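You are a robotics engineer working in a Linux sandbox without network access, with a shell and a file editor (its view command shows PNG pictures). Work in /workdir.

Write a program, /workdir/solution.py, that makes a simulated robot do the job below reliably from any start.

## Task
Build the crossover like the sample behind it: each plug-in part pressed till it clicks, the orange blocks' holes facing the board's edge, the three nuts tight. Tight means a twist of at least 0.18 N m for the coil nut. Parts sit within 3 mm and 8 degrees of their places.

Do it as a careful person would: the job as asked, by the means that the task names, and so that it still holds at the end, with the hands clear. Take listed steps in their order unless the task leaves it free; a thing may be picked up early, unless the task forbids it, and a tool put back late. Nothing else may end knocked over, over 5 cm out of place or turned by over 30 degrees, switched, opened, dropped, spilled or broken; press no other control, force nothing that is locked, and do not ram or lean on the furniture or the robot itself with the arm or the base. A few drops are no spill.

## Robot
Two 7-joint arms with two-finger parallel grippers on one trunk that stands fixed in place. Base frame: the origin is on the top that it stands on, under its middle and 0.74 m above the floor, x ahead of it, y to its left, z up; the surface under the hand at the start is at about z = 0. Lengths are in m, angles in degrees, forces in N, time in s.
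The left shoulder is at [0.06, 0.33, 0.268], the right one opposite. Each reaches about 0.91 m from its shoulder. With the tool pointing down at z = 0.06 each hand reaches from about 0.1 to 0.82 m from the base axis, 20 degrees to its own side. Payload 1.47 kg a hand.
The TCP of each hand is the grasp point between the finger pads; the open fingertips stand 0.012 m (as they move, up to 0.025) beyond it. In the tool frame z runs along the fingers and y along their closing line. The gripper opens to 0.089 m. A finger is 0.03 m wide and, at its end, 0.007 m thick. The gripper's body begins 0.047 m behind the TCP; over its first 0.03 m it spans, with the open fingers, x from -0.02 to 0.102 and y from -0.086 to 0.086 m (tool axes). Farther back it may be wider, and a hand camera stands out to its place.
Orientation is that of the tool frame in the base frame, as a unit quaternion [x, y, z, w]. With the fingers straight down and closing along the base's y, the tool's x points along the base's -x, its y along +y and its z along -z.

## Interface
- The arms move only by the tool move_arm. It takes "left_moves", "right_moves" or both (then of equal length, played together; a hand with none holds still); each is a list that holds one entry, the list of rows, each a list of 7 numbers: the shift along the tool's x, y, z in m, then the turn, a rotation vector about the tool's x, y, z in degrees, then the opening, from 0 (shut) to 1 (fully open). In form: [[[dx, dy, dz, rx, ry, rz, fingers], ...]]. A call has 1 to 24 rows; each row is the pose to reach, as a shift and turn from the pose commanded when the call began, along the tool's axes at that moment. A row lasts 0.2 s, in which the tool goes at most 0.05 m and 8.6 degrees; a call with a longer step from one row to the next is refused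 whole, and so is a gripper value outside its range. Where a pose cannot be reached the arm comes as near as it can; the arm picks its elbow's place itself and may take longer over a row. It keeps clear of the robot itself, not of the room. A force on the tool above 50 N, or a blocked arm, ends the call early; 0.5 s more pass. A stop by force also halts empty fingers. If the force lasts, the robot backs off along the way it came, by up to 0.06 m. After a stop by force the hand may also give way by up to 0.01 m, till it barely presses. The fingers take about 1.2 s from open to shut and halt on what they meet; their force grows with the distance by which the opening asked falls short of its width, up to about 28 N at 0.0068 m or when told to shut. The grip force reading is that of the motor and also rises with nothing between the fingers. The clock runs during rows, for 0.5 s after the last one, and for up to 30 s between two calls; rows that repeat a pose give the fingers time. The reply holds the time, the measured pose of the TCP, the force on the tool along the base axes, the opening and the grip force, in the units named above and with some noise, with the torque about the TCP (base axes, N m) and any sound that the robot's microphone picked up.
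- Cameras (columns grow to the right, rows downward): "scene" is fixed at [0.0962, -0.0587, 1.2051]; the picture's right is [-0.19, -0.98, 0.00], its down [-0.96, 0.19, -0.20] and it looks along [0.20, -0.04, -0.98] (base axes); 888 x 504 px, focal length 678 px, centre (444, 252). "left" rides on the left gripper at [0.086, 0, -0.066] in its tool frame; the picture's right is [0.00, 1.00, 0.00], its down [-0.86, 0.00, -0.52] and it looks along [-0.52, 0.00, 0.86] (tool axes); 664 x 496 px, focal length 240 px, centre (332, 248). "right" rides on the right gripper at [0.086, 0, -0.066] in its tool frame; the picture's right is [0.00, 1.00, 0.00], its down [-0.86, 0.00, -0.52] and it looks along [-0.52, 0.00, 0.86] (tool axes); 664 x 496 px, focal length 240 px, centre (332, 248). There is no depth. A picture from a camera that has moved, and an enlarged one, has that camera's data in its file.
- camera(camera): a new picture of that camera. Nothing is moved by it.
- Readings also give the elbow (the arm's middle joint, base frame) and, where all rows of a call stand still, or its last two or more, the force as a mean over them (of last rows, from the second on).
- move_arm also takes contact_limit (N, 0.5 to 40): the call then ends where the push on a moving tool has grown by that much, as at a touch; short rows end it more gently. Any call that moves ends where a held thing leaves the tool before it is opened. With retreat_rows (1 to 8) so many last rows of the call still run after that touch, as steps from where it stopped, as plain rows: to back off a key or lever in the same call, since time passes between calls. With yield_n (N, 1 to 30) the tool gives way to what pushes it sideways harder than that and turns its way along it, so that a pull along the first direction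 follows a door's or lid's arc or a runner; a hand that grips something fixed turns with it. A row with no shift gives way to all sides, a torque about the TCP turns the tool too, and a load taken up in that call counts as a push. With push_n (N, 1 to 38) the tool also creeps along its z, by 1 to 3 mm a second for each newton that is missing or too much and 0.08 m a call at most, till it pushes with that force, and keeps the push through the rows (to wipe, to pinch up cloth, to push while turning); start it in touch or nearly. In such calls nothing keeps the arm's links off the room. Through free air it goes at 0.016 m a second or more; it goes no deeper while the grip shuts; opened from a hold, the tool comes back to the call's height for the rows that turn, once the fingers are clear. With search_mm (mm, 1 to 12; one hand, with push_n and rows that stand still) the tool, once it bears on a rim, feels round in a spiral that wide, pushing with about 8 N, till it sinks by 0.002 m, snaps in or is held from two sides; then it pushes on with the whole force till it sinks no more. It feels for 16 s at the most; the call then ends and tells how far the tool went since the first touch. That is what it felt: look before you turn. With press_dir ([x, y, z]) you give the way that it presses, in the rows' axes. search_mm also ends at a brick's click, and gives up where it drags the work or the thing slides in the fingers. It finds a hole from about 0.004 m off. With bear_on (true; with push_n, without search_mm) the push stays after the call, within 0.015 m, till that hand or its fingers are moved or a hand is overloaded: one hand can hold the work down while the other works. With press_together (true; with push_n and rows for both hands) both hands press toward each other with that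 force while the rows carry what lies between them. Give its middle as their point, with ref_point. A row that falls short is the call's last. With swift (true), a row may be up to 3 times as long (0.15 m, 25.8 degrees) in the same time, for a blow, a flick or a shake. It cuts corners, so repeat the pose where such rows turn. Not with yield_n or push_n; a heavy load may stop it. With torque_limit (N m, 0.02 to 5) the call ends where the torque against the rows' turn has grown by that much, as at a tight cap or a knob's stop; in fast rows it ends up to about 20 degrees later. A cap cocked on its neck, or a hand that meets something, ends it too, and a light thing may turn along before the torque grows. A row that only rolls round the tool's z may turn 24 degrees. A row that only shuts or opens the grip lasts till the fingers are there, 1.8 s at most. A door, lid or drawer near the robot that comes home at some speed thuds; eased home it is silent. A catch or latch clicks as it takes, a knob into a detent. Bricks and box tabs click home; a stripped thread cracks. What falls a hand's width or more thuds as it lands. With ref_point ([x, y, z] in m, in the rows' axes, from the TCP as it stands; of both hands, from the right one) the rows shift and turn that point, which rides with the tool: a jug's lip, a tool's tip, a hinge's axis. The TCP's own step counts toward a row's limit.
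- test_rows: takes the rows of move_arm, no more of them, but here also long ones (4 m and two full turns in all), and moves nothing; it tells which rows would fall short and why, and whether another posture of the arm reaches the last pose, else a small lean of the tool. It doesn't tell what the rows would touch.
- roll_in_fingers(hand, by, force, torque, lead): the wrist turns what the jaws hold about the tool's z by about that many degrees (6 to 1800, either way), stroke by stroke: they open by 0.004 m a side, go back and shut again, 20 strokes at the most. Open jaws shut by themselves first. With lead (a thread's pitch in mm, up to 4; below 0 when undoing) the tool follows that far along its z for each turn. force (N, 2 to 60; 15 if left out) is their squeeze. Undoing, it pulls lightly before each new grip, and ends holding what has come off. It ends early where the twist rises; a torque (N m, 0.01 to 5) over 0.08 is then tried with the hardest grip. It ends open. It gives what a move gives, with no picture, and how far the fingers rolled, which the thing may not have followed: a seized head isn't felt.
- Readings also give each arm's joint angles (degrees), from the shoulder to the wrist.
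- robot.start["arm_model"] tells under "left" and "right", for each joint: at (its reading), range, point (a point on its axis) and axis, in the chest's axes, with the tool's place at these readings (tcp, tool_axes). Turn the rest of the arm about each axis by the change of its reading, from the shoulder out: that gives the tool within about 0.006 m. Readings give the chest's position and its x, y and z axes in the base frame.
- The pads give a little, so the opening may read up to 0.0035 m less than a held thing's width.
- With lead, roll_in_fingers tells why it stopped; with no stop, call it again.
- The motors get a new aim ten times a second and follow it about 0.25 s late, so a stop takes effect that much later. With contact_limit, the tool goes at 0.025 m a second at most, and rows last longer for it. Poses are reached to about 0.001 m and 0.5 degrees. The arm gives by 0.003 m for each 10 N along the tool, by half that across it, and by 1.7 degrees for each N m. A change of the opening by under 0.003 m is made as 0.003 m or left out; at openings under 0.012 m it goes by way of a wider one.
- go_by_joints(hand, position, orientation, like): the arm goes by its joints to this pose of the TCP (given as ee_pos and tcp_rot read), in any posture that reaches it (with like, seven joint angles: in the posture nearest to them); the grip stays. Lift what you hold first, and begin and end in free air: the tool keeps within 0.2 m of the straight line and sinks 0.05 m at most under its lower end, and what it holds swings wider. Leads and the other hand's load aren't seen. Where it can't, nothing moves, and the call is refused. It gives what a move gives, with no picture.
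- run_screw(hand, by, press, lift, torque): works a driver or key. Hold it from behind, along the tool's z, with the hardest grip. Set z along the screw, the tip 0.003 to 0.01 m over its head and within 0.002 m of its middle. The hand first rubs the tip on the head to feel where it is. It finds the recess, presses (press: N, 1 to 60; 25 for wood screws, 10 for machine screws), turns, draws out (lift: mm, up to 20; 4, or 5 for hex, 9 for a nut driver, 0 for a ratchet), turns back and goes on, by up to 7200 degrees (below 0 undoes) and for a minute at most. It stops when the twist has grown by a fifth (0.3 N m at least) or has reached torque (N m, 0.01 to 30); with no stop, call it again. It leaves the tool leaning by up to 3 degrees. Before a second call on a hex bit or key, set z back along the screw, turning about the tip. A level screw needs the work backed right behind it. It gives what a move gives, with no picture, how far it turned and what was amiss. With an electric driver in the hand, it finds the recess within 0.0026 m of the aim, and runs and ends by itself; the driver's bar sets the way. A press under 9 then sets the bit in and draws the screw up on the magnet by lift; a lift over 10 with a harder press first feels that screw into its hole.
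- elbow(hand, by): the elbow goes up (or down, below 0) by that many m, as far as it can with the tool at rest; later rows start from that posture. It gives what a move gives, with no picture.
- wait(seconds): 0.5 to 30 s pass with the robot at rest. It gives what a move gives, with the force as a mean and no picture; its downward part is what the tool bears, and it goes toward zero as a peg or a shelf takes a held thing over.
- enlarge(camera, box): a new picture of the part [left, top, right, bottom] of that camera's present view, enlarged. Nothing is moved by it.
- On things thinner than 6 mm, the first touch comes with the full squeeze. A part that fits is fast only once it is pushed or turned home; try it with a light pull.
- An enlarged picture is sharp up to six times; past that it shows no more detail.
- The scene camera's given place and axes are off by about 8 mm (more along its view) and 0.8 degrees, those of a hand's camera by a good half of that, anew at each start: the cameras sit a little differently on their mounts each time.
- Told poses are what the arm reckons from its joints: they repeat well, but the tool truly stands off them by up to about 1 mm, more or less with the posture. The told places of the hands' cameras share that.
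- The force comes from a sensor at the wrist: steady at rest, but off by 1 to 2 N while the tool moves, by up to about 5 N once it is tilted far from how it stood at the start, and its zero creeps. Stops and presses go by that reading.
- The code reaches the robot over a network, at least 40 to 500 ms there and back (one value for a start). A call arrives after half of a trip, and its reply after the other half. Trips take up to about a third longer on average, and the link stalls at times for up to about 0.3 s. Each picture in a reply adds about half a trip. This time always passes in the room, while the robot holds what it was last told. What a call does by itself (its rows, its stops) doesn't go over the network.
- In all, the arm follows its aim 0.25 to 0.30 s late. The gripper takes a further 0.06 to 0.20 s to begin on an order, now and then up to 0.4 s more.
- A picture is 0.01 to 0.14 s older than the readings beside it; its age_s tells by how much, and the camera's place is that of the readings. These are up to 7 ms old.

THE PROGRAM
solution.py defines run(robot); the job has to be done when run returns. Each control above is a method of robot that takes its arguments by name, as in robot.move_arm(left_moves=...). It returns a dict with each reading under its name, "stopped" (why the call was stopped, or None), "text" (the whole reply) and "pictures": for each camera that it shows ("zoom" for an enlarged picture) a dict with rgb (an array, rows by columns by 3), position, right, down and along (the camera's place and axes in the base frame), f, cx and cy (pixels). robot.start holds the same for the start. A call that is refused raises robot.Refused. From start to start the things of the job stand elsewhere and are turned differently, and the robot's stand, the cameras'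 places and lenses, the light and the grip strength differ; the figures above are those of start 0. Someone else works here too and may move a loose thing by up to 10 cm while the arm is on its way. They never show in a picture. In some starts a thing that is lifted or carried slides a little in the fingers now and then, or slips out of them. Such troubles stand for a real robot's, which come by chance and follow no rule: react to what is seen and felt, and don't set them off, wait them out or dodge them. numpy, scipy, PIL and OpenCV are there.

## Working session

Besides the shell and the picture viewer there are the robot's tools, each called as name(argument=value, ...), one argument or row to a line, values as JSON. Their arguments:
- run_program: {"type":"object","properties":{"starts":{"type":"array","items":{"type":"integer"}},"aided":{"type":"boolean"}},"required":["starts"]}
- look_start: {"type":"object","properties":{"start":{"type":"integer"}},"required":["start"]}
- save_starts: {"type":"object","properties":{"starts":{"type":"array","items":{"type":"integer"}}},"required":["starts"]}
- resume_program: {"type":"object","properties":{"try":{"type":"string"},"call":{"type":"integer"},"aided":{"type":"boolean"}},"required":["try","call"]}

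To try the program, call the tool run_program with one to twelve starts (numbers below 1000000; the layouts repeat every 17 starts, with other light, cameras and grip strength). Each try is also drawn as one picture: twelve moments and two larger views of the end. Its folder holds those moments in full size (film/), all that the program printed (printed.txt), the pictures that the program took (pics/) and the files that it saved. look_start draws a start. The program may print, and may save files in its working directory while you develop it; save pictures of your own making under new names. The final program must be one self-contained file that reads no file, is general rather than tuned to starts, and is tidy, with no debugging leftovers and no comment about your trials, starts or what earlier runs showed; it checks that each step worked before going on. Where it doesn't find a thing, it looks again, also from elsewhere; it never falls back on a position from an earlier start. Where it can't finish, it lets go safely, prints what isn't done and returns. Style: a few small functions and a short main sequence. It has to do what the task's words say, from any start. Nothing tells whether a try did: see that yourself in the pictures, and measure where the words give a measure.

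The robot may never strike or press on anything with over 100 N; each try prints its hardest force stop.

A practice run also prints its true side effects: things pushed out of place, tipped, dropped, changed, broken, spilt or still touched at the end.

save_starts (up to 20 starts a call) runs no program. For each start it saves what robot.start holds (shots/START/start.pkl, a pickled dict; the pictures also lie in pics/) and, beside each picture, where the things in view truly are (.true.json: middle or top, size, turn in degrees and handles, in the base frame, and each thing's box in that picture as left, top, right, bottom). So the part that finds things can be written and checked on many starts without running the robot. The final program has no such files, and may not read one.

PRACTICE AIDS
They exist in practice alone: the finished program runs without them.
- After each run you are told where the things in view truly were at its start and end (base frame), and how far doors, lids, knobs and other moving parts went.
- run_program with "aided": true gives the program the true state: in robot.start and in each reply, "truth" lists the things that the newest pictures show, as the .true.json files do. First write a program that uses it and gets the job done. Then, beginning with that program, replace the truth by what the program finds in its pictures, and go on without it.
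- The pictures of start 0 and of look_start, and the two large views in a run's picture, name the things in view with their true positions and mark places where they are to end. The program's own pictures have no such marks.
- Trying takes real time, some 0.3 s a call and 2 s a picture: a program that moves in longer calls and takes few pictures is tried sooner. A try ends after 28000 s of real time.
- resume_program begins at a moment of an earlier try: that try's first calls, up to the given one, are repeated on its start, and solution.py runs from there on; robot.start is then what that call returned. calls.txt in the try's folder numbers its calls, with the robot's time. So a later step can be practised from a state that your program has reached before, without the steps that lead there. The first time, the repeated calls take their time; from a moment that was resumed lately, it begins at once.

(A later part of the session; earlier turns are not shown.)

```bash
cd /workdir; cat src/d_vision.py
```

```text
# ---------------------------------------------------------------- vision

CAMERA_MOUNT = shift(86, 0, -66) @ turn("y", -31.2) @ turn("z", 90)
HUES = {"red": (-2, 10), "orange": (20, 12), "yellow": (47, 14), "green": (150, 35), "blue": (226, 16),
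        "purple": (268, 24), "white": (45, 0), "coil": (45, 0)}
PLAN_CORNER, PLAN_STEP, PLAN_SHAPE = np.array([-200, -1000]), 1.5, (1340, 740)
COMPASS_TURNS = turn("z", np.arange(0, 360, 15))
COMPASS = COMPASS_TURNS[:, :2, 0]
RESTS = [np.eye(4), turn("x", 90), turn("y", 90)]
ON_TABLE, ANY_WAY = np.eye(6)[[0, 1, 5]], np.eye(6)


def disc(diameter):
    return cv2.getStructuringElement(cv2.MORPH_ELLIPSE, (int(diameter) | 1,) * 2)


def opened(mask, diameter):
    return cv2.morphologyEx(mask.astype(np.uint8), cv2.MORPH_OPEN, disc(diameter))


def large_patches(mask, side):
    _, labels, stats, _ = cv2.connectedComponentsWithStats(mask)
    return (stats[:, cv2.CC_STAT_AREA] > side ** 2)[labels] & (labels > 0)


def sample_at(image, pixels):
    pixels = np.float32(pixels)
    return cv2.remap(np.float32(image), pixels[..., 0], pixels[..., 1], cv2.INTER_LINEAR, borderValue=(np.nan,) * 3)


def chroma(rgb):
    """Hue and saturation as one complex number."""
    return (rgb @ np.exp(2j * np.pi / 3 * np.arange(3)).astype(np.complex64)) / (rgb.max(-1) + 0.08)


class View:
    """A picture from a hand's camera, with the table's grey as its white."""

    def __init__(self, arm, picture):
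        self.arm, self.raw, self.focal = arm, picture["rgb"], picture["f"]
        self.centre = np.array([picture["cx"], picture["cy"]]) - 0.5
        axes = np.transpose([picture["right"], picture["down"], picture["along"]])
        self.told = pose_of(1000 * np.array(picture["position"]), Rotation.from_matrix(axes))
        self.balls = np.vstack([part for each in arm.cell.arms for part in each.balls(each.joints, each.opening)]
                               + [FIXED_BALLS])

    @property
    def pose(self):
        return self.told @ self.arm.mount

    @property
    def eye(self):
        return self.pose[:3, 3]

    @property
    def rgb(self):
        return cv2.GaussianBlur(np.float32(self.raw / self.arm.white), (0, 0), 0.7)

    def pixels(self, points):
        seen = carry(inv(self.pose), points)
        return seen[..., :2] / np.maximum(seen[..., 2:], 1) * self.focal + self.centre

    def dropped(self, points, z=0.0):
        """Where the lines of sight through these points meet a level."""
        return self.eye[:2] + (points - self.eye)[..., :2] * (self.eye[2] - z) / (self.eye[2] - points[..., 2:])

    def unhidden(self):
        """The pixels that the robot itself does not cover."""
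        mask = np.ones(self.raw.shape[:2], np.uint8)
        mask[int(self.centre[1] + 0.74 * self.focal):] = 0
        for ball in self.balls:
            ray = ball[:3] - self.eye
            if ray @ self.pose[:3, 2] > 1.3 * ball[3] + 20 and (ball[3] < 15 or norm(ray) > 130):
                across = np.linalg.svd(ray[None])[2][1:]
                ring = self.pixels(ball[:3] + (1.1 * ball[3] + 1) * COMPASS @ across)
                cv2.fillConvexPoly(mask, np.int32(ring), 0)
        return mask

    def likeness(self, colour):
        """From 0 on the table and the board to 1 on things of this colour."""
        if colour == "green":
            green = self.rgb @ np.float32([-1, 1, 0])
            return green / np.maximum(cv2.blur(cv2.dilate(green, disc(25)), (25, 25)), 0.35 * np.percentile(green, 97))
        tint = (chroma(self.rgb) * np.exp(-1j * np.radians(HUES[colour][0]))).real
        if HUES[colour][1]:
            return np.clip(tint / 0.35, 0, 1)
        return np.clip(cv2.GaussianBlur(tint, (0, 0), 1.2) / 0.11, -1, 1.3)


class Plan:
    """A view laid flat on the table's plane."""

    def __init__(self, view):
        self.view = view
        grid = shift(*PLAN_CORNER) @ np.diag([PLAN_STEP, PLAN_STEP, 1, 1])
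        lens = np.array([[view.focal, 0, view.centre[0]], [0, view.focal, view.centre[1]], [0, 0, 1]])
        warp = lens @ (inv(view.pose) @ grid)[:3, [0, 1, 3]]
        flags = cv2.INTER_LINEAR | cv2.WARP_INVERSE_MAP
        self.rgb, unhidden = [cv2.warpPerspective(image, warp, PLAN_SHAPE[::-1], flags=flags)
                              for image in (view.rgb, np.float32(view.unhidden()))]
        y, x = np.ogrid[:PLAN_SHAPE[0], :PLAN_SHAPE[1]]
        spot = self.cells(view.eye[:2])
        near = np.hypot(x - spot[0], y - spot[1]) * PLAN_STEP < 1.9 * view.eye[2]
        self.seen = (unhidden > 0.99) & near & (warp[2, 0] * x + warp[2, 1] * y + warp[2, 2] > 0)
        self.chroma = chroma(self.rgb)
        self.grey = self.seen & (abs(self.chroma) < 0.16)
        warmth = (self.chroma * np.exp(-1j * np.radians(HUES["white"][0]))).real
        usual = cv2.medianBlur(np.uint8(128 + 500 * np.where(self.grey, warmth, 0)), 75) / 500 - 0.256
        self.pale = self.seen & (cv2.blur(warmth, (3, 3)) - usual > 0.045) & (abs(self.chroma) < 0.3)
        self.table = self.grey & ~self.pale & (self.rgb[..., 1] > 0.55)

    @staticmethod
    def cells(points):
        return (points - PLAN_CORNER) / PLAN_STEP

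    def hide(self, corners):
        """Leaves out what a thing with these corners covers."""
        outline = cv2.convexHull(np.int32(np.rint(self.cells(self.view.dropped(corners)))))
        self.seen &= cv2.fillConvexPoly(np.zeros(PLAN_SHAPE, np.uint8), outline, 1) == 0
        self.pale &= self.seen

    def mask(self, colour):
        if colour == "white":
            return self.pale
        if colour == "coil":
            return self.pale | self.mask("orange") | self.mask("yellow")
        hue, spread = HUES[colour]
        off = np.angle(self.chroma * np.exp(-1j * np.radians(hue)), deg=True)
        return self.seen & (abs(off) < spread) & (abs(self.chroma) > (0.15 if colour == "green" else 0.27))

    def blobs(self, colour, smallest, largest, thinnest=4.5):
        """The convex outlines of this colour's patches between two widths."""
        mask = opened(self.mask(colour), thinnest / PLAN_STEP)
        contours, _ = cv2.findContours(mask, cv2.RETR_LIST, cv2.CHAIN_APPROX_SIMPLE)
        hulls = [cv2.convexHull(contour)[:, 0] * PLAN_STEP + PLAN_CORNER for contour in contours
                 if cv2.contourArea(contour, oriented=True) < -0.3 * (smallest / PLAN_STEP) ** 2]
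        return [hull for hull in hulls if smallest < np.ptp(hull, axis=0).max() < largest]

    def share(self, mask, points):
        return np.nan_to_num(sample_at(mask[..., None].view(np.uint8), self.cells(points)[None])).mean()

    def parts(self, sought):
        """The loose parts that show whole, with the table around them; a poor match will do for the sought kind."""
        found = []
        for colour in {kind.colour for kind in KINDS}:
            for hull in self.blobs(colour, 12, 130):
                middle, reach = hull.mean(0), (hull @ COMPASS.T).argmax(0)
                ring = hull[reach] + 6 * COMPASS
                if self.share(self.grey, ring) < 0.45 or self.share(self.seen, ring) < 0.8:
                    continue
                inner = (hull[reach] + middle) / 2
                if colour == "coil" and all(self.share(self.mask(face), inner) < 0.4 for face in ("white", "orange")):
                    continue
                misfit, kind, pose = min(((misfit, kind, pose) for kind in KINDS if kind.colour == colour
                                          for misfit, pose in self.guesses(kind, hull)), key=lambda guess: guess[0])
                distance = norm(self.view.eye - pose[:3, 3])
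                if misfit < (1 + distance / 300) * (1.8 if kind is sought else 1):
                    found.append((misfit + 0.6 * (colour == "white"), Part(kind, pose, distance)))
        parts = []
        for _, part in sorted(found, key=lambda entry: entry[0]):
            if all(apart(part.pose, other.pose) > 0.4 * (part.kind.size[1] + other.kind.size[1]) for other in parts):
                parts.append(part)
        return parts

    def guesses(self, kind, hull):
        """(misfit, pose) of the best match of a kind's outline with a patch, for each way that it may rest."""
        ray = np.r_[hull.mean(0), 0] - self.view.eye
        for rest in RESTS[:2 if kind.rims else 3]:
            pose = kind.resting(0, 0, rest)
            spot = self.view.eye + ray * (1 - pose[2, 3] / self.view.eye[2])
            poses = shift(*spot[:2]) @ turn("z", np.arange(0, 180, 6)) @ pose
            miss = (hull @ COMPASS.T).max(0) - (self.view.dropped(carry(poses, kind.corners)) @ COMPASS.T).max(1)
            offset = miss @ COMPASS * 2 / len(COMPASS)
            miss -= offset @ COMPASS.T + np.clip(miss.mean(1, keepdims=True), -1.5, 0.5)
            misfit = np.sqrt((miss ** 2).mean(1))
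            best = misfit.argmin()
            yield misfit[best], shift(*offset[best] * (1 - pose[2, 3] / self.view.eye[2])) @ poses[best]

    def link_slot(self):
        """The slot that the sample's link is in, judged from the row of blocks beside it, and that row's frame."""
        blocks, links = [[self.view.dropped(np.r_[cv2.minAreaRect(np.float32(hull))[0], 0], SAMPLE_ROW_HEIGHT)
                          for hull in self.blobs(colour, 12, 80)] for colour in ("orange", "purple")]
        for first, last, link in product(blocks, blocks, links):
            length = norm(last - first)
            if 88 < length < 122 and min(norm(block - (first + last) / 2) for block in blocks) < 7:
                row = shift(*first) @ turn("z", bearing(*(last - first)[::-1]))
                along, across, _ = carry(inv(row), [[*link, 0]])[0] * 104 / length
                for slot in LINK_SLOTS:
                    if abs(along - 122 - slot[0]) < 14 and abs(across) < 15:
                        return slot, row @ shift(122)
        return None


def balance_white(view):
    """Takes the commonest colour in a picture of the bench's middle, the table's, as that camera's white."""
    view.arm.white = np.full(3, 128.0)
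    left, top = Plan.cells(np.array([60, -400])).astype(int)
    right, bottom = Plan.cells(np.array([540, 400])).astype(int)
    plan, middle = Plan(view), np.s_[top:bottom:3, left:right:3]
    colours = plan.rgb[middle][plan.seen[middle]]
    tints = chroma(colours)
    tint = max(tints[::100], key=lambda tint: (abs(tints - tint) < 0.04).sum())
    view.arm.white *= np.median(colours[abs(tints - tint) < 0.08], 0)


def part_outline(kind):
    """A function that gives a part's silhouette, as short strokes, from where the eye is in the part's frame."""
    def strokes(eye):
        sight = kind.corners - eye
        across = np.linalg.svd(eye[None])[2][1:]
        across[1] *= np.sign(np.cross(*across) @ -eye)
        flat = np.float32(sight @ across.T / (sight @ -eye)[:, None] * (eye @ eye))
        order = cv2.convexHull(flat, returnPoints=False)[:, 0]
        order = np.r_[order, order[0]]
        run = np.r_[0, np.cumsum(norm(np.diff(flat[order], axis=0), axis=1))]
        stops = np.linspace(0, run[-1] - 0.1, 90)[:, None] + [0, 0.1]
        return np.stack([np.interp(stops, run, axis) for axis in kind.corners[order].T], -1)
    return strokes


def board_outline(eye):
    """The board's edge, sockets and printed rings as strokes that all have green on the same side."""
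    def loop(place, half, is_round, green_inside, low, high, raised_inside):
        if is_round:
            outward = COMPASS
            points = outward * half[0]
        else:
            steps = np.linspace(-0.7, 0.7, 6 if half[0] < 50 else 40)
            outward = np.repeat(COMPASS[::6], len(steps), 0)
            points = (outward + np.tile(steps, 4)[:, None] * outward[:, ::-1]) * half
        points, outward = points @ place[:2, :2].T + place[:2, 3], outward @ place[:2, :2].T
        wall_shows = (((eye[:2] - points) * outward).sum(1) > 0) == raised_inside
        start = np.c_[points, np.where(wall_shows, low, high)]
        along = np.c_[outward[:, ::-1] * [0.1, -0.1], 0 * wall_shows]
        return np.stack([start, start + along * (1 if green_inside else -1)], 1)

    loops = [loop(np.eye(4), np.divide(BOARD_SIZE, 2), False, True, -1.6, 0, True)]
    for kind, x, y, yaw in SOCKETS:
        place, half = shift(x, y) @ turn("z", yaw), kind.size[:2] / 2 + SOCKET_PLAY
        loops += [loop(place, half, kind.rims, True, 0, RIM_HEIGHT, False),
                  loop(place, half + RIM_WALL, kind.rims, False, 0, RIM_HEIGHT, True)]
    for kind, x, y in STUDS:
        loops += [loop(shift(x, y), kind.size / 2 + out, True, out < 2, 0, 0, True) for out in (0.6, 2.8)]
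    return np.vstack(loops)


def fit_edges(view, likeness, outline, pose, freedoms, reaches):
    """Moves a pose till its outline lies on the picture's edges; gives it and the share of the outline that does."""
    for reach in reaches:
        strokes = outline((inv(pose) @ view.pose)[:3, 3])
        start, end = view.pixels(carry(pose, strokes)).swapaxes(0, 1)
        normal = (end - start)[:, ::-1] * [1, -1] / (norm(end - start, axis=1, keepdims=True) + 1e-9)
        scale = view.focal / norm(pose[:3, 3] - view.eye)
        blur = max(1, 0.4 * scale)
        steps = np.arange(-1, 1.001, blur / 3 / (reach * scale + 2 * blur)) * (reach * scale + 2 * blur)
        profile = sample_at(likeness, start[:, None] + normal[:, None] * steps[:, None])
        shown = np.isfinite(profile).all(1)
        fall = np.nan_to_num(profile[:, :-6] - profile[:, 6:])
        peak = fall.argmax(1)
        near_peak = abs(np.arange(fall.shape[1]) - peak[:, None]) < 6
        weight = np.maximum(fall - 0.6 * fall.max(1, keepdims=True), 0) * near_peak
        target = start + normal * (weight @ steps[3:-3] / (weight.sum(1) + 1e-9))[:, None]
        use = shown & (fall.max(1) > 0.2)
        if use.sum() < 20:
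            return pose, 0.0

        def moved(amounts):
            centre = shift(*pose[:3, 3])
            return centre @ nudge(amounts @ freedoms) @ inv(centre) @ pose

        def misses(amounts):
            off = view.pixels(carry(moved(amounts), strokes[use, 0])) - target[use]
            return np.r_[(off * normal[use]).sum(1) / scale, 0.02 * amounts]

        fit = least_squares(misses, np.zeros(len(freedoms)), loss="cauchy", f_scale=max(reach / 4, 0.3), max_nfev=12)
        pose = moved(fit.x)
    return pose, np.exp(-(fit.fun[:use.sum()] / max(0.6, 1 / scale)) ** 2).sum() / shown.sum()


def marks_agree(view, kind, pose):
    """Above zero where the marks that should show on a part so placed do show, below zero where they don't."""
    rgb, likeness, score = view.rgb, view.likeness(kind.colour), 0.0
    spread = np.random.default_rng(0).uniform(-0.5, 0.5, (1, 400, 3))
    for middle, size, share in kind.marks:
        flat = np.equal(size, 0)
        sight = (inv(pose) @ view.pose)[:3, 3] - middle
        if sight @ (flat * np.sign(middle)) > 0.22 * norm(sight):
            mark = view.pixels(carry(pose, middle + spread * size))
            face = view.pixels(carry(pose, np.where(flat, middle, 0.7 * spread * kind.size)))
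            ink = sample_at(rgb, mark).max(-1) < 0.72 * np.percentile(sample_at(rgb, face).max(-1), 70)
            if kind.colour != "white":
                ink |= sample_at(likeness, mark) < 0.55
            score += np.clip(2.5 * ink.mean() / share - 1, -1, 1)
    return score


def fit_part(view, kind, pose, reaches=(5, 2.5, 1.2), freedoms=ON_TABLE):
    return fit_edges(view, view.likeness(kind.colour), part_outline(kind), pose, freedoms, reaches)


def likely_poses(plan, zoom, part):
    """(evidence, pose) for each way that a part may lie, from its outline and its marks."""
    kind, spot, poses = part.kind, plan.view.dropped(part.pose[:3, 3]), []
    patch = min(plan.blobs(kind.colour, 12, 130), key=lambda hull: norm(hull.mean(0) - spot), default=None)
    if patch is None or norm(patch.mean(0) - spot) > 25:
        return []
    for (_, guess), yaw, over in product(plan.guesses(kind, patch), (0, 90, 180, 270), (0, 180)):
        turned = turn("z", yaw) @ shift(*-guess[:3, 3]) @ guess @ turn("y" if abs(guess[2, 0]) > 0.5 else "x", over)
        if not any(kind.same_way(turned, pose) for pose in poses):
            poses.append(kind.resting(*guess[:2, 3], turned))
    fits = [fit_part(zoom, kind, pose) for pose in poses]
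    return [(10 * score + marks_agree(zoom, kind, pose), pose) for pose, score in fits if score > 0.55]


def find_board(plan):
    """The board's pose from a picture that shows most of it, or None."""
    view, fits = plan.view, []
    for hull in plan.blobs("green", 150, 420):
        middle, sides, angle = cv2.minAreaRect(np.float32(view.dropped(np.c_[hull, 0 * hull[:, 0]], BOARD_TOP)))
        if abs(np.sort(sides)[::-1] - BOARD_SIZE).max() < 25:
            for yaw in angle + 90 * (sides[1] > sides[0]) + np.array([0, 180]):
                guess = shift(*middle, BOARD_TOP) @ turn("z", yaw)
                fits.append(fit_edges(view, view.likeness("green"), board_outline, guess, ANY_WAY, (10, 5, 2.5, 1.5)))
    fits.sort(key=lambda fit: -fit[1])
    return fits[0][0] if fits and fits[0][1] > max(0.3, 1.4 * fits[1][1]) else None


def levelled(pose, z):
    return shift(*pose[:2, 3], z) @ turn("z", bearing(pose[1, 0], pose[0, 0]))


def calibrate(arm, sightings):
    """Corrects the camera's mount so that its (view, board pose) sightings agree; gives that pose, or None."""
    points = np.array([(x, y, 0) for x in (-110, 0, 110) for y in (-70, 70)])
    seen = [view.pixels(carry(pose, points)) for view, pose in sightings]
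    start = levelled(sightings[-1][1], BOARD_TOP)

    def misses(guess):
        arm.mount, board = nudge(guess[:6]), start @ nudge(guess[6:] @ ON_TABLE)
        off = [view.pixels(carry(board, points)) - pixels for (view, _), pixels in zip(sightings, seen)]
        return np.r_[np.ravel(off), guess[:6] * [0.3, 0.3, 0.3, 3, 3, 3]]

    best = least_squares(misses, np.zeros(9), loss="soft_l1").x
    if abs(misses(best)[:-6]).max() > 3:
        arm.mount = np.eye(4)
        return None
    return start @ nudge(best[6:] @ ON_TABLE)
```

```bash
cd /workdir; cat src/a_geometry.py src/b_parts.py; cat src/c_arm.py
```

```text
"""Assembles the loudspeaker crossover like the sample that stands behind it.

Lengths are in millimetres and angles in degrees; a pose is a 4x4 matrix in the base frame.
"""
from dataclasses import dataclass
from itertools import chain, islice, pairwise, product

import cv2
import numpy as np
from numpy.linalg import inv, norm
from scipy.optimize import least_squares
from scipy.spatial.transform import Rotation


class Trouble(Exception):
    """A step did not work out: look again and try anew."""


class Astray(Trouble):
    """An arm came to its pose in another posture than was planned."""


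# ---------------------------------------------------------------- geometry

def shift(x=0.0, y=0.0, z=0.0):
    pose = np.eye(4)
    pose[:3, 3] = x, y, z
    return pose


def turn(axis, degrees):
    """The turn about a coordinate axis; an array of angles gives a stack of poses."""
    i, j = {"x": (1, 2), "y": (2, 0), "z": (0, 1)}[axis]
    angle = np.radians(degrees)
    pose = np.zeros(np.shape(angle) + (4, 4)) + np.eye(4)
    pose[..., i, i] = pose[..., j, j] = np.cos(angle)
    pose[..., j, i], pose[..., i, j] = np.sin(angle), -np.sin(angle)
    return pose


def pose_of(position, rotation):
    pose = shift(*position)
    pose[:3, :3] = rotation.as_matrix()
    return pose


def nudge(six):
    """The pose for a shift and a rotation vector."""
    return pose_of(six[:3], Rotation.from_rotvec(six[3:], degrees=True))


def six_of(pose):
    return np.r_[pose[:3, 3], Rotation.from_matrix(pose[:3, :3]).as_rotvec(degrees=True)]


def carry(pose, points):
    return np.asarray(points, float) @ pose[..., :3, :3].swapaxes(-1, -2) + pose[..., None, :3, 3]


def bearing(y, x):
    return np.degrees(np.arctan2(y, x))


def apart(a, b):
    """The level distance between two poses."""
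    return norm(a[:2, 3] - b[:2, 3])


def pointing(yaw, tilt):
    """Fingers down, then the hand leaned towards `yaw`; a positive tilt raises the camera's side."""
    return turn("z", yaw) @ turn("y", 180 + tilt)


def prism(pose, length, width, top, rounding=0.0):
    """An obstacle that stands on the table: an upright box with rounded corners."""
    return [*pose[:2, 3], *pose[:2, 0], length / 2 - rounding, width / 2 - rounding, rounding, top]


def gap_to_prisms(points, prisms):
    x, y, cos, sin, half_x, half_y, rounding, top = np.transpose(prisms)
    dx, dy = points[..., :1] - x, points[..., 1:2] - y
    along = np.maximum(abs(dx * cos + dy * sin) - half_x, 0)
    across = np.maximum(abs(dy * cos - dx * sin) - half_y, 0)
    level = np.maximum(np.sqrt(along ** 2 + across ** 2) - rounding, 0)
    return np.sqrt((level ** 2 + np.maximum(points[..., 2:3] - top, 0) ** 2).min(-1))


def gap_between(balls, others):
    """The narrowest gap between two sets of balls (x, y, z, radius)."""
    offset = balls[..., :, None, :] - others[..., None, :, :] * [1, 1, 1, -1]
    return (norm(offset[..., :3], axis=-1) - offset[..., 3]).min((-1, -2))


def carry_balls(pose, balls):
    centres = carry(pose, balls[:, :3])
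    return np.concatenate([centres, np.zeros(centres.shape[:-1] + (1,)) + balls[:, 3:]], -1)


# ---------------------------------------------------------------- the parts and their seats

HALF_TURN = turn("z", [0, 180])
ANY_TURN = turn("z", np.arange(0, 360, 30))


@dataclass(eq=False)
class Kind:
    """A kind of part. Its frame: x along its length, y through its thickness, z from foot to top."""
    name: str
    colour: str
    size: tuple
    alike: np.ndarray  # the turns that leave it as it was
    marks: tuple = ()  # print, screws or holes: (middle, size, share of ink)
    rims: tuple = ()  # a round part's circles: (radius, height above its middle)
    looks: np.ndarray = None  # the turns that leave it looking as it did, if there are more of them

    def __post_init__(self):
        self.size = np.array(self.size, float)
        self.looks = self.alike if self.looks is None else self.looks
        if self.rims:
            circle = turn("z", np.arange(0, 360, 7.5))[:, :3, 0]
            self.corners = np.vstack([radius * circle + [0, 0, z] for radius, z in self.rims])
        else:
            bevelled = self.size / 2 - 0.6 * (1 - np.eye(3))
            self.corners = np.vstack([bevelled * signs for signs in product((-1, 1), repeat=3)])

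    def extent(self, direction):
        """How far the part reaches from its middle along a direction in its own frame."""
        return (self.corners @ direction).max()

    def resting(self, x, y, turned):
        """Its pose on the table."""
        return shift(x, y, self.extent(-turned[2, :3])) @ turned

    def nearest(self, pose, old):
        """Of the poses that look like this one, that which is turned least from an old one."""
        return max(pose @ self.looks, key=lambda other: np.vdot(other[:3, :3], old[:3, :3]))

    def same_way(self, a, b):
        return np.vdot(self.nearest(a, b)[:3, :3], b[:3, :3]) > 2.8

    def round_from_above(self, pose):
        return bool(self.rims) and abs(pose[2, 2]) > 0.9

    def flips_needed(self, pose):
        """How many quarter turns it takes to stand the part on its foot."""
        return round(1 - (pose @ self.alike)[:, 2, 2].max())

    def obstacle(self, pose):
        """The prism that holds the part."""
        level = pose[:2, np.argmin(abs(pose[2, :3]))]
        frame = shift(*pose[:3, 3]) @ turn("z", bearing(level[1], level[0]))
        reach = abs(carry(inv(frame) @ pose, self.corners)).max(0)
        rounding = reach[:2].min() if self.round_from_above(pose) else 0
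        return prism(frame, 2 * reach[0], 2 * reach[1], pose[2, 3] + reach[2], rounding)


def printed(name, colour, size, text_height, text_size):
    marks = [((0, y, text_height), text_size, 0.25) for y in (-size[1] / 2, size[1] / 2)]
    return Kind(name, colour, size, HALF_TURN, marks)


def coil(name, width, height):
    return Kind(name, "coil", (width, width, height), np.r_[ANY_TURN, ANY_TURN @ turn("x", 180)],
                rims=[(width / 2, -height / 2), (width / 2, height / 2)])


BLOCK = Kind("terminal block", "orange", (24, 16, 22), turn("z", [0]),
             [((x, 2.5, 11), (3.5, 3, 0), 0.8) for x in (-6, 6)] + [((x, -8, 2.7), (4, 0, 5), 0.8) for x in (-6, 6)])
LINK = Kind("level link", "purple", (21, 13, 21), HALF_TURN,
            looks=np.vstack([HALF_TURN @ turn("y", angle) for angle in (0, 90, 180, 270)]))
RESISTOR = printed("power resistor", "white", (48, 12, 19), 3.3, (34, 0, 3.5))
YELLOW_FILM = printed("yellow film capacitor", "yellow", (38, 18, 31), 9.7, (27, 0, 3.5))
RED_FILM = printed("red film capacitor", "red", (27, 14, 25), 6.6, (20, 0, 4.5))
CAN = Kind("round capacitor", "blue", (25, 25, 42), ANY_TURN, [((0, 0, 21), (11, 11, 0), 0.8)],
           [(11.7, -21), (12.5, -20), (12.5, 20), (11.7, 21)])
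COILS = [coil("large coil", 58, 32), coil("medium coil", 48, 27), coil("small coil", 38, 22)]
NUT = Kind("coil nut", "yellow", (26, 26, 17), ANY_TURN, rims=[(8, -8.5), (12.9, -3.2), (12.9, 7.2)])
KINDS = [BLOCK, LINK, RESISTOR, YELLOW_FILM, RED_FILM, CAN, *COILS, NUT]

# The board's frame: x from IN towards +3 dB, y towards the coils, z = 0 on its top face.
BOARD_SIZE, BOARD_TOP = (299.2, 189.5), 9.6
RIM_HEIGHT, RIM_WALL, SOCKET_PLAY = 6, 2.6, 0.6
LINK_SLOTS = [(42, -68), (80, -68), (118, -68)]
SOCKETS = ([(BLOCK, x, -70, 0) for x in (-122, -70, -18)] + [(LINK, x, y, 90) for x, y in LINK_SLOTS]
           + [(RESISTOR, 112, 10, 0), (RESISTOR, 112, -28, 0), (RED_FILM, 45, -12, 0), (YELLOW_FILM, -12, -12, 0),
              (CAN, -122, -12, 0), (CAN, -70, -12, 0)])
STUDS = list(zip(COILS, (-102, -8, 78), (55, 55, 55)))
STUD_OVER_COIL, THREAD_PITCH, NUT_TURNS = 10.3, 1.0, 6
SAMPLE_ROW_HEIGHT, SAMPLE_EDGE_HEIGHT = 55, 35  # of the blocks on the sloping sample, and of its jutting edge
SAMPLE_WIDTH, SAMPLE_BACK = 330, 235
SAMPLE_STEPS = [(-22, 75), (12, 122), (55, 172)]  # its height, from so far behind that row on


@dataclass(eq=False)
class Seat:
    """A place on the board and the part that belongs there."""
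    kind: Kind
    pose: np.ndarray  # of the seated part, in the board's frame
    entry: float  # how far above that the part meets the rim or the stud
    needs: "Seat" = None
    filled: bool = False
    done: bool = False
    tries: int = 0


@dataclass(eq=False)
class Part:
    """A loose part, as it was seen from `distance` away."""
    kind: Kind
    pose: np.ndarray
    distance: float = 0
    tries: int = 0


def make_seats(link_slot):
    seats = [Seat(kind, shift(x, y, kind.size[2] / 2) @ turn("z", yaw), RIM_HEIGHT)
             for kind, x, y, yaw in SOCKETS if kind is not LINK or (x, y) == link_slot]
    coils = [Seat(kind, shift(x, y, kind.size[2] / 2), kind.size[2] + STUD_OVER_COIL) for kind, x, y in STUDS]
    nuts = [Seat(NUT, seat.pose @ shift(z=(seat.kind.size[2] + NUT.size[2]) / 2), STUD_OVER_COIL, seat)
            for seat in coils]
    return seats + coils + nuts


# ---------------------------------------------------------------- the arms

LINKS = [(0, 0, 0), (0, 0, 293), (52.5, 0, 0), (-77.5, 0, 342.5), (0, 0, 0), (-76, 0, 97), (0, 0, 150)]
LINK_BALLS = {
    1: [(0, 65, 0, 58), (0, 60, 70, 54), (0, 20, 135, 56), (0, 0, 195, 54)],
    2: [(0, 0, -50, 54), (35, 35, 0, 60)],
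    3: [(0, -60, 0, 60), (-40, -65, 50, 56), (-77, -45, 95, 58), (-77, 0, 140, 52)],
    4: [(0, 0, -150, 50), (0, -45, -85, 36), (0, -62, -40, 40), (0, -45, 0, 48)],
    5: [(0, 0, 0, 48), (-40, 0, 5, 48), (-80, 0, 2, 43), (-76, 0, 40, 44), (-76, 0, 80, 46)],
}
SHOULDER_BALLS, WRIST_BALLS = 4, 8
BODY_BALLS = ([(x, y, -66, 21) for x in (-6, 17) for y in (-34, 0, 34)]
              + [(0, -17, -100, 40), (0, 17, -100, 40), (0, 0, -135, 44), (58, 0, -100, 20), (92, 0, -83, 25)]
              + [(-42, y, z, 18) for y in (-15, 15) for z in (-97, -112)])
FIXED_BALLS = ([(60, y, z, 42 + z / 20) for y in (-330, 330) for z in range(40, 300, 47)]
               + [(0, 0, 30, 50), (0, 0, 90, 45)])
BASES = [prism(shift(60, y), 140, 140, 320, 70) for y in (-330, 330)]
MAST = [prism(shift(), 110, 110, 100, 55), prism(shift(-15), 180, 64, 120), prism(shift(), 50, 50, 2000, 25)]
FIXTURES = BASES + MAST
FINGER_HALF_WIDTH, FINGER_THICKNESS = 16, 7
FULL_OPENING = 89
EASY_TWIST = 60
PARKED = np.array([0, -14, 0, 74, 0, 120, 0.0])
JOINT_EFFORT = np.array([1, 1, 1, 1, 0.6, 0.6, 0.3])
LEVEL_HAND = np.eye(7) + np.outer([0, -1, 0, 1, 0, 0, 0], np.eye(7)[5])  # the wrist makes up for shoulder and elbow


def fingertips(opening):
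    """How far the fingertips stand beyond the TCP."""
    return np.sqrt(55 ** 2 - (opening / 2 - 9) ** 2) - 29.7


def hand_balls(opening):
    finger = ([(x, 3.5, back, 3.5) for x in np.linspace(-13, 13, 5) for back in (3, 9)]
              + [(x, 6.5, back, 7) for x in (-10, 0, 10) for back in (17, 26, 35)]
              + [(0, 8, 46, 11), (0, 20, 60, 13), (0, 30, 74, 13)])
    return np.array([(x, side * (opening / 2 + out), fingertips(opening) - back, radius)
                     for side in (-1, 1) for x, out, back, radius in finger] + BODY_BALLS)


def twist(joints):
    """How far the upper arm and the forearm are rolled."""
    return 0.5 * abs(joints[..., 2]) + 0.4 * abs(joints[..., 4])


class Arm:
    """One arm: its kinematics, its shape, and moves that are checked against the bench."""

    def __init__(self, cell, name):
        self.cell, self.name = cell, name
        model = cell.robot.start["arm_model"][name]
        self.shoulder = 1000 * (np.array(model["point"][0]) + cell.robot.start["chest position"])
        self.signs = np.where(np.arange(7) % 2, 1, np.sign(model["axis"][0][2]))
        self.limits = np.transpose(model["range"])
        self.mount, self.white = np.eye(4), None  # the camera's corrections
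        self.trim = np.eye(4)  # makes the tool's pose agree with the latest picture
        self.trail = []  # the detour by which it came here

    def read(self, key):
        return np.array(self.cell.reading[f"{self.name}_{key}"])

    @property
    def tool(self):
        return pose_of(1000 * self.read("ee_pos"), Rotation.from_quat(self.read("tcp_rot"))) @ self.trim

    @property
    def joints(self):
        return self.read("joint angles") * self.signs

    @property
    def opening(self):
        return 1000 * float(self.read("grip_width"))

    def frames(self, joints):
        """The seven joint frames and the tool's."""
        frame, frames = shift(*self.shoulder), []
        for j, link in enumerate(LINKS):
            frames.append(frame @ turn("zy"[j % 2], joints[..., j]))
            frame = frames[-1] @ shift(*link)
        return frames + [frame @ turn("z", 180)]

    def postures(self, tool):
        """Joint angles that reach a pose, solved in closed form for many angles of the last joint."""
        q7 = np.repeat(np.arange(-162, 163, 3.0), 2)
        wrist = tool @ turn("z", 180 - q7) @ shift(*-np.add(LINKS[5], LINKS[6]))
        reach = np.einsum("nij,ni->nj", wrist[:, :3, :3], wrist[:, :3, 3] - self.shoulder)
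        upper, fore = np.add(LINKS[1], LINKS[2]), np.array(LINKS[3])
        with np.errstate(invalid="ignore"):
            bend = np.arccos(((reach ** 2).sum(1) - upper @ upper - fore @ fore) / (2 * norm(upper) * norm(fore)))
            q4 = np.degrees(bend) + bearing(upper[0], upper[2]) - bearing(fore[0], fore[2])
            span = turn("y", -q4)[:, :3, :3] @ upper + fore
            q5 = np.degrees(np.arcsin(-reach[:, 1] / span[:, 0]))
        q5[1::2] = 180 - q5[1::2]
        q6 = bearing(span[:, 0] * np.cos(np.radians(q5)), span[:, 2]) - bearing(reach[:, 0], reach[:, 2])
        ball = wrist @ turn("y", -q6) @ turn("z", -q5) @ turn("y", -q4)
        q2 = bearing(np.hypot(ball[:, 0, 2], ball[:, 1, 2]), ball[:, 2, 2])
        joints = np.c_[bearing(ball[:, 1, 2], ball[:, 0, 2]), q2, bearing(ball[:, 2, 1], -ball[:, 2, 0]),
                       q4, q5, q6, q7]
        joints = np.r_[joints, joints * [1, -1, 1, 1, 1, 1, 1] + [180, 0, 180, 0, 0, 0, 0]]
        joints = (joints + 180) % 360 - 180
        return joints[self.allowed(joints)]

    def slack(self, joints):
        return np.minimum(joints - self.limits[0], self.limits[1] - joints).min(-1)

    def allowed(self, joints):
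        """Off the joints' ends, with the elbow bent, and the wrist not high over the shoulder."""
        shoulder, elbow = joints[..., 1], joints[..., 3]
        return ((self.slack(joints) > 10) & (abs(joints[..., 0]) < 140) & (elbow > 38) & (elbow < 166)
                & (shoulder > np.where(elbow > 135, -60, -35)))

    def strain(self, joints):
        """How awkward a posture is: twisted, near a joint's end or far from the present one."""
        return (twist(joints) + 3 * np.maximum(30 - self.slack(joints), 0)
                + 5 * np.maximum(joints[:, 3] - 150, 0) + 80 * (joints[:, 5] < 0)
                + 0.3 * abs(joints - self.joints) @ JOINT_EFFORT)

    def balls(self, joints, opening):
        """The links and the hand with its load as two sets of balls."""
        frames = self.frames(joints)
        mirror = np.array([1, self.signs[0], 1, 1])
        links = [carry_balls(frames[j], balls * mirror) for j, balls in LINK_BALLS.items()]
        hand = hand_balls(opening)
        if (pick := self.cell.holding) and pick.arm is self:
            hand = np.r_[[[*inv(pick.hold)[:3, 3], norm(pick.kind.size) / 2.3]], hand]
        return np.concatenate(links, -2), carry_balls(frames[7], hand)

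    def room(self, joints, opening, other_joints):
        """The narrowest gap between the arm and anything else, for each posture."""
        links, hand = self.balls(joints, opening)
        other_links, other_hand = self.other.balls(other_joints, self.other.opening)
        moving = np.concatenate([links[:, SHOULDER_BALLS:], hand], 1)
        bulk = moving[:, moving[0, :, 3] > 10]
        fingers = hand[:, :-len(BODY_BALLS)]
        off_bases = gap_to_prisms(fingers, BASES) - fingers[..., 3] - 22 * (fingers[..., 2].min(1, keepdims=True) > 45)
        return np.min([self.cell.gap(moving), gap_between(bulk, np.r_[other_links, other_hand]) - 30,
                       gap_between(hand[:, hand[0, :, 3] > 5], links[:, :-WRIST_BALLS]) - 25, off_bases.min(1)], 0)

    @property
    def other(self):
        return next(arm for arm in self.cell.arms if arm is not self)

    def posture_for(self, tool, opening, margin, rise=0, any_wrist=False):
        """(strain, joints) of the easiest free posture `rise` above a pose from which it sinks onto that pose."""
        if self.cell.gap(carry_balls(tool, hand_balls(opening))) < margin:
            return None
        low, high = self.postures(tool), self.postures(shift(z=rise) @ tool)
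        high = high[(high[:, 5] > 8) | any_wrist]
        if not len(low) or not len(high):
            return None
        high = high[np.argsort(self.strain(high))[::2][:24]]
        change = abs(high[:, None] - low).max(-1)
        room = np.minimum(self.room(high, opening, PARKED), self.room(low[change.argmin(1)], opening, PARKED))
        strain = self.strain(high) + 8 * np.maximum(margin + 6 - room, 0)
        strain[(room < margin) | (change.min(1) > 8 + rise / 3)] = np.inf
        return (strain.min(), high[strain.argmin()]) if np.isfinite(strain.min()) else None

    def way_is_free(self, start, goal):
        """Whether the straight way in joint space keeps a margin, which may shrink towards its ends."""
        way = np.linspace(start, goal, int(abs(goal - start) @ JOINT_EFFORT / 6) + 3)
        hand = self.balls(way, self.opening)[1]
        room = np.minimum(self.room(way, self.opening, self.other.joints), (hand[..., 2] - hand[..., 3]).min(1) - 40)
        gone = np.r_[0, np.cumsum(norm(np.diff(self.frames(way)[7][:, :3, 3], axis=0), axis=1))]
        near_end = [min(room[i], 0) + 0.5 * max(room[i], 0) + 0.1 * abs(gone - gone[i]) for i in (0, -1)]
        return (room >= np.minimum(np.min(near_end, 0), 18) - 0.1).all()

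    def route(self, goal, direct):
        """Postures that lead to the goal, found by growing a tree from either end."""
        if direct and self.way_is_free(self.joints, goal):
            return [goal]
        trees, random = ([[self.joints]], [[goal]]), self.cell.random
        for via in reversed(self.trail):
            if self.way_is_free(trees[0][-1][-1], via):
                trees[0].append(trees[0][-1] + [via])
        for count in range(500):
            spread = 4 + count / 4
            via = self.joints + (0.5 + random.uniform(-0.5, 0.5) * min(spread / 15, 1)) * (goal - self.joints)
            if count > 250:  # a narrow place: feel on from where one of the trees has got to
                spread, via = 35, random.choice([way[-1] for way in trees[count % 2]])
            via += spread * random.normal([0, -0.4, 0, -0.3, 0, 0, 0], [0.6, 0.5, 0.3, 0.5, 0.3, 0.3, 0.6]) @ LEVEL_HAND
            if not self.allowed(via) or self.room(via[None], self.opening, self.other.joints) < 20:
                continue
            ways = [min(tree, key=lambda way: abs(way[-1] - via) @ JOINT_EFFORT) for tree in trees]
            free = [self.way_is_free(way[-1], via) for way in ways]
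            if all(free):
                return ways[0][1:] + [via] + ways[1][::-1]
            if any(free):
                trees[free.index(True)].append(ways[free.index(True)] + [via])
        raise Trouble("found no free way for the arm")

    def swing(self, start, goal):
        """A straight move in joint space; in short pieces where the tool strays, leans far or is refused."""
        frames = self.frames(np.linspace(start, goal, 15))
        path, leans = frames[7][:, :3, 3], frames[7][:, 2, 2].max() > -0.55
        strays = norm(path - np.linspace(path[0], path[-1], 15), axis=1).max() > 150
        sags = path[:, 2].min() < min(path[0, 2], path[-1, 2]) - 35
        step, self.trim = abs(goal - start).max(), np.eye(4)
        if step < 28 or not (leans or strays or sags or min(goal[5], start[5]) < 0):
            try:
                reply = self.cell.call("go_by_joints", hand=self.name, position=(path[-1] / 1000).tolist(),
                                       orientation=Rotation.from_matrix(frames[7][-1, :3, :3]).as_quat().tolist(),
                                       like=(goal * self.signs).tolist())
            except self.cell.robot.Refused:
                if step < 14:
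                    raise
            else:
                if reply["stopped"]:
                    raise Trouble("the arm did not get to where it was sent")
                if norm((self.frames(self.joints)[3] - frames[3][-1])[:3, 3]) > 80:
                    raise Astray("the arm took another posture")
                return
        self.swing(start, (start + goal) / 2)
        self.swing((start + goal) / 2, goal)

    def travel(self, goal):
        for attempt in range(4):
            try:
                way = [self.joints, *self.route(goal, direct=not attempt)]
                self.trail = way[1:-1]
                for start, end in pairwise(way):
                    self.swing(start, end)
                return
            except (self.cell.robot.Refused, Astray):
                continue
        raise Trouble("the arm refused every way")

    def park(self):
        if abs(self.joints - PARKED)[:6].max() > 12:
            self.travel(PARKED)

    def go(self, joints):
        self.other.park()
        self.cell.active = self
        self.travel(joints)

    def slide(self, target, opening, step=30, **options):
        """A short straight move; an opening of 0 holds on with the full grip."""
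        move = six_of(inv(self.tool) @ target)
        count = int(max(norm(move[:3]) / step, norm(move[3:]) / 6)) + 1
        return self.rows([move * (k + 1) / count for k in range(count)], opening, **options)

    def rows(self, moves, opening, **options):
        rows = [[*(move[:3] / 1000), *move[3:], min(opening / FULL_OPENING, 1)] for move in moves]
        return self.cell.call("move_arm", **{f"{self.name}_moves": [np.array(rows).tolist()]}, **options)

    def grip(self, opening):
        return self.rows([np.zeros(6)] * 2, opening)
```

```bash
cd /workdir; for s in 508 510 516 513 505; do echo == $s; cat runs/046_start$s/printed.txt; wc -l runs/046_start$s/calls.txt; ls runs/046_start$s/pics | wc -l; done; ls runs/046_start508; tail -40 runs/046_start508/calls.txt | cut -c1-220; cat dev/replay.py dev/hooks.py
```

```text
== 508
Setback: found no way to bring the small coil to its place
Setback: found no way to bring the small coil to its place
Not done: the coil nut
918 runs/046_start508/calls.txt
354
== 510
Setback: found no way to bring the terminal block to its place
Setback: the fingers did not get the power resistor
Setback: the level link does not click
Setback: the level link does not click
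Setback: found no power resistor where one seemed to be
Setback: found no power resistor where one seemed to be
Setback: found no way to bring the terminal block to its place
Setback: found no power resistor where one seemed to be
Setback: found no power resistor where one seemed to be
Setback: found no power resistor where one seemed to be
Setback: found no power resistor
Setback: found no power resistor
Setback: found no power resistor where one seemed to be
Setback: found no power resistor where one seemed to be
Setback: found no power resistor
Setback: found no power resistor
Setback: the power resistor is no longer there
Setback: found no power resistor where one seemed to be
Setback: found no power resistor where one seemed to be
Setback: found no power resistor where one seemed to be
Not done: the power resistor
1847 runs/046_start510/calls.txt
788
== 516
Setback: found no large coil where one seemed to be
Setback: found no way to bring the large coil to its place
Setback: found no way to bring the large coil to its place
Setback: found no way to bring the large coil to its place
Setback: found no way to bring the large coil to its place
Setback: found no way to bring the large coil to its place
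Setback: found no way to bring the large coil to its place
Setback: found no way to bring the large coil to its place
Setback: found no way to bring the large coil to its place
Setback: found no way to bring the large coil to its place
Setback: found no way to bring the large coil to its place
Setback: found no way to bring the large coil to its place
Setback: found no way to bring the large coil to its place
Setback: found no way to bring the large coil to its place
Setback: found no way to bring the large coil to its place
Not done: the large coil
Not done: the coil nut
1006 runs/046_start516/calls.txt
408
== 513
Setback: found no power resistor where one seemed to be
Setback: the power resistor has moved
Setback: the fingers did not get the terminal block
Setback: found no power resistor where one seemed to be
Setback: found no power resistor where one seemed to be
Setback: found no power resistor where one seemed to be
Setback: found no power resistor where one seemed to be
Setback: found no power resistor where one seemed to be
Setback: found no power resistor where one seemed to be
Setback: found no power resistor where one seemed to be
Setback: found no power resistor where one seemed to be
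Setback: found no coil nut
Setback: found no coil nut
Setback: found no coil nut
Setback: the power resistor has moved
Setback: the power resistor has moved
Setback: found no way to bring the power resistor to its place
Setback: the power resistor does not go into its place
1595 runs/046_start513/calls.txt
692
== 505
Setback: found no power resistor where one seemed to be
Setback: found no way to bring the red film capacitor to its place
Setback: found no way to bring the large coil to its place
Setback: found no way to bring the red film capacitor to its place
Setback: found no way to bring the large coil to its place
Setback: found no way to bring the large coil to its place
Setback: found no way to bring the large coil to its place
Setback: found no way to bring the large coil to its place
1032 runs/046_start505/calls.txt
412
calls.txt
film
film.png
pics
printed.txt
solution.py
879 1571.2 s enlarge
880 1573.9 s move_arm
881 1575.0 s wait
882 1575.1 s camera
883 1576.1 s move_arm
884 1578.0 s move_arm
885 1579.5 s move_arm
886 1580.3 s move_arm
887 1583.1 s roll_in_fingers
888 1585.2 s roll_in_fingers
889 1587.4 s roll_in_fingers
890 1589.6 s roll_in_fingers
891 1591.8 s roll_in_fingers
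892 1593.9 s roll_in_fingers
893 1596.1 s roll_in_fingers
894 1598.2 s roll_in_fingers
895 1600.4 s roll_in_fingers
896 1602.6 s roll_in_fingers
897 1604.7 s roll_in_fingers
898 1606.9 s roll_in_fingers
899 1609.1 s roll_in_fingers
900 1611.2 s roll_in_fingers
901 1613.4 s roll_in_fingers
902 1615.5 s roll_in_fingers
903 1617.7 s roll_in_fingers
904 1619.9 s roll_in_fingers
905 1622.2 s roll_in_fingers
906 1624.4 s roll_in_fingers
907 1626.6 s roll_in_fingers
908 1628.7 s roll_in_fingers
909 1630.9 s roll_in_fingers
910 1633.1 s roll_in_fingers
911 1635.2 s roll_in_fingers
912 1637.4 s roll_in_fingers
913 1639.6 s roll_in_fingers
914 1641.7 s roll_in_fingers
915 1643.9 s roll_in_fingers
916 1645.5 s move_arm
917 1646.6 s move_arm
918 1649.0 s go_by_joints
from state import *
import json
from PIL import Image
def pics(run,c,upto=10**9):
    for f in sorted(glob.glob(run+'/pics/*.json'),key=lambda f:int(f.split('/')[-1].split('_')[0])):
        n,cam=f.split('/')[-1][:-5].split('_',1)
        if cam not in('left','right') or not 0<int(n)<=upto: continue
        j=json.load(open(f));j['rgb']=np.array(Image.open(f[:-4]+'png').convert('RGB'))
        v=View(c.arms[cam=='right'],j);v.n=int(n)
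        tool=v.told@inv(CAMERA_MOUNT);v.balls=np.r_[carry_balls(tool,hand_balls(60)),FIXED_BALLS]
        yield v


# ================= dev hooks
import time as _time, pickle as _pickle, traceback as _tb, sys as _sys
np.set_printoptions(precision=1, suppress=True, linewidth=200)
_LOG = open('log.txt', 'a'); _T0 = _time.time(); _S = dict(n=0, clock=0, truth=[], cell=None, hand='left', pics=[])
def log(*a): print(f"[{_S['n']} {_S['clock']:.0f}s {_time.time()-_T0:.0f}r]", *a, file=_LOG, flush=True)
def _call(self, control, **k):
    _S['cell'] = self
    try: r = _oldcall(self, control, **k)
    except Trouble:
        _S['n'] += 1; log('SLIP', control, [(a.tool[:3, 3].round(), a.opening) for a in self.arms if a is self.active], self.reading['stopped']); raise
    except Exception as e:
        log('REFUSED', control, str(e)[:150], {a: np.round(b, 2).tolist() for a, b in k.items() if a in ('like', 'position')}); raise
    _S['n'] += 1; _S['clock'] = r.get('clock', _S['clock'])
    if r.get('truth'): _S['truth'] = r['truth']
    extra = [l[:170] for l in r['text'].split('\n') if l and not l.startswith(('left_', 'right_', 'chest', 'clock', 'stops so far')) and 'joints allow' not in l] if control not in ('camera', 'enlarge') else []
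    h = k.get('hand') or ('left' if 'left_moves' in k else 'right' if 'right_moves' in k else None)
    if control == 'go_by_joints':
        dev = np.array(r[h + '_joint angles']) - k['like']
        if abs(dev).max() > 25: extra.append(f'DEVIATES {np.round(k["like"])} {dev.round()}')
    if 'push_n' in k and not extra: extra=['pushn']
    if extra and h: log('   .', control, h, k.get('contact_limit', k.get('by', 'SEARCH' if 'search_mm' in k else '')), np.array(r[h + '_ee_pos']) * 1e3, 'F', r[h + '_contact_force'], 'w%.1f' % (1e3 * r[h + '_grip_width']), 'j7 %.0f' % r[h + '_joint angles'][6], [e.replace('the force on the tool changed by as much as was asked; the commanded pose now lies on the row\'s line, as far along as the tool got', 'touch') for e in extra])
    return r
_oldcall = Cell.call; Cell.call = _call
_oldinit = Trouble.__init__
def _tinit(self, *a): _oldinit(self, *a); log('TROUBLE', *a)
Trouble.__init__ = _tinit
def _true(p):
    T = [t for t in _S['truth'] if norm(np.array(t['centre']) * 1e3 - p) < 25 and 'board' not in t['name']]
    return [(t['name'][:9], np.array(t['centre']) * 1e3 - p, t['yaw'], t['tilt']) for t in T]
def _desc(pose): return f"{pose[:3,3]} x{bearing(pose[1,0],pose[0,0]):.1f} top{np.round(pose[:3,2],1)}"
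def _wrap(name, after=None, before=None):
    f = globals()[name]
    def g(*a, **k):
        if before: before(*a, **k)
        t = _time.process_time(); r = f(*a, **k); _S['dt'] = _time.process_time() - t
        if after: after(r, *a, **k)
        return r
    globals()[name] = g
_wrap('calibrate', lambda r, arm, s: log('calibrate', arm.name, len(s), six_of(arm.mount), None if r is None else _desc(r)))
def _dump(c, name):
    _pickle.dump(dict(floor=c.floor, seen=c.seen, sample=c.sample, board=c.board, walls=c.walls, parts=[(p.kind.name, p.pose, p.distance, p.tries) for p in c.parts], seats=[(s.filled, s.done, s.tries) for s in c.seats],
        slot=[s for s, _ in c.sample_sightings], arms=[(a.mount, a.white) for a in c.arms], reading={k: v for k, v in c.reading.items() if k != 'pictures'}, active=c.active.name, model=c.robot.start['arm_model'],
        lens={k: dict(v, rgb=v['rgb'][:, :, :0]) for k, v in c.robot.start['pictures'].items()}), open(name, 'wb'))
_wrap('survey', lambda r, c: log('survey', len(c.parts), ' '.join(sorted(f"{p.kind.name[:3]}({p.pose[0, 3]:.0f},{p.pose[1, 3]:.0f})" for p in c.parts)), [s[0] for s, _ in c.sample_sightings], 'walls', c.walls))
_wrap('advance', None, lambda c, s: (_dump(c, f"s{_S['n']:04d}.pkl"), log('== fill', s.kind.name, s.pose[:2, 3], 'try', s.tries)))
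_wrap('inspect', lambda r, c, p: log('inspected', _desc(p.pose), 'flips', p.kind.flips_needed(p.pose), _true(p.pose[:3, 3])))
_wrap('likely_poses', lambda r, *a: log('  likely', np.round(sorted([e for e, p in r])[::-1][:4], 1)))
_ont = next_transfer
def _nt(c, p, seat):
    t0 = _time.process_time(); r = _ont(c, p, seat)
    if r is None: log('plan none %.1fs' % (_time.process_time() - t0)); return r
    t = p.pose @ r.pick.hold
    log('plan %.1fs' % (_time.process_time() - t0), r.pick.arm.name, 'FIT' if r.seat else 'FLIP' if r.pick.flip else 'SHIFT', 'tilt %.0f' % np.degrees(np.arccos(min(1, -t[2, 2]))), 'w %.0f/%.0f' % (r.pick.width, r.pick.opening), 'to', r.target[:2, 3], 'q', r.pick.joints.round(), r.joints.round()); return r
next_transfer = _nt
def _mh(r, c, pick, held, way): log('  held', r[:3,3], 'd', r[:3,3] - held[:3,3], 'yaw %.1f' % six_of(inv(held) @ r)[5], 'score %.2f' % _S['score'], 'w %.1f' % pick.arm.opening, _true((pick.arm.tool @ r)[:3, 3]))
_wrap('measure_held', _mh)
_wrap('fit_edges', lambda r, *a: _S.update(score=r[1]))
_wrap('locate_seat', lambda r, *a: log('  seat', r is not None and _desc(r), 'score %.2f' % _S['score']))
_wrap('enter', lambda r, c, t, h: log('  entered', (t.pick.arm.tool @ r[0])[:3, 3] - r[1][:3, 3]))
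_wrap('drag_clear', lambda r, c, p: log('  DRAGGED', r, p.pose[:3, 3]))
_wrap('pull_clear', lambda r, c, p: log('  PULLED', r, p.pose[:3, 3]))
_wrap('find_fallen', lambda r, c, k: log('  FALLEN', k.name, r if r is None else np.round(np.hstack(cv2.minAreaRect(np.float32(r))), 1), [(np.array(t['centre']) * 1e3, t['yaw'], t['tilt']) for t in _S['truth'] if r is not None and norm(np.array(t['centre'][:2]) * 1e3 - r.mean(0)) < 20]))
_wrap('rescue', lambda r, c, k, o: log('  RESCUED', c.doubts))
_wrap('tighten', lambda r, *a: log('  tightened', r))
_wrap('fit', lambda r, c, p, t: log('  FITTED', t.seat.kind.name, t.seat.done))
def _draw(view, pts, name, crop=None):
    a = np.ascontiguousarray(np.uint8(255 * (view.raw[..., ::-1] / 255) ** .7))
    for p in view.pixels(pts):
        if abs(p).max() < 5000: cv2.circle(a, tuple(np.int32(p * 16)), 12, (0, 0, 255), -1, cv2.LINE_AA, 4)
    cv2.imwrite(f"o{_S['n']:04d}_{name}.jpg", a)
def _fp(r, view, kind, pose, reaches=None, *a):
    if reaches: 
        _draw(view, carry(r[0], part_outline(kind)((inv(r[0]) @ view.pose)[:3, 3])[:, 0]), 'held' if a else 'hover')
        _pickle.dump((view.raw, view.focal, view.centre, view.told, view.arm.mount, view.arm.white, view.arm.tool, view.arm.opening, kind.name, pose, r), open(f"d{_S['n']:04d}.pkl", 'wb'))
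_wrap('fit_part', _fp)
_ofb = Cell.fit_board
def _fb(self, view, reaches):
    r = _ofb(self, view, reaches); p = self.board if r is None else r
    _draw(view, carry(p, board_outline((inv(p) @ view.pose)[:3, 3])[:, 0]), 'board'); return r
Cell.fit_board = _fb
_run = run
def run(robot):
    try: _run(robot)
    except BaseException:
        log(_tb.format_exc()); print(_tb.format_exc()[-300:])
    c = _S['cell']; log('END', [(s.kind.name, s.filled, s.tries) for s in c.seats if not s.done])
```

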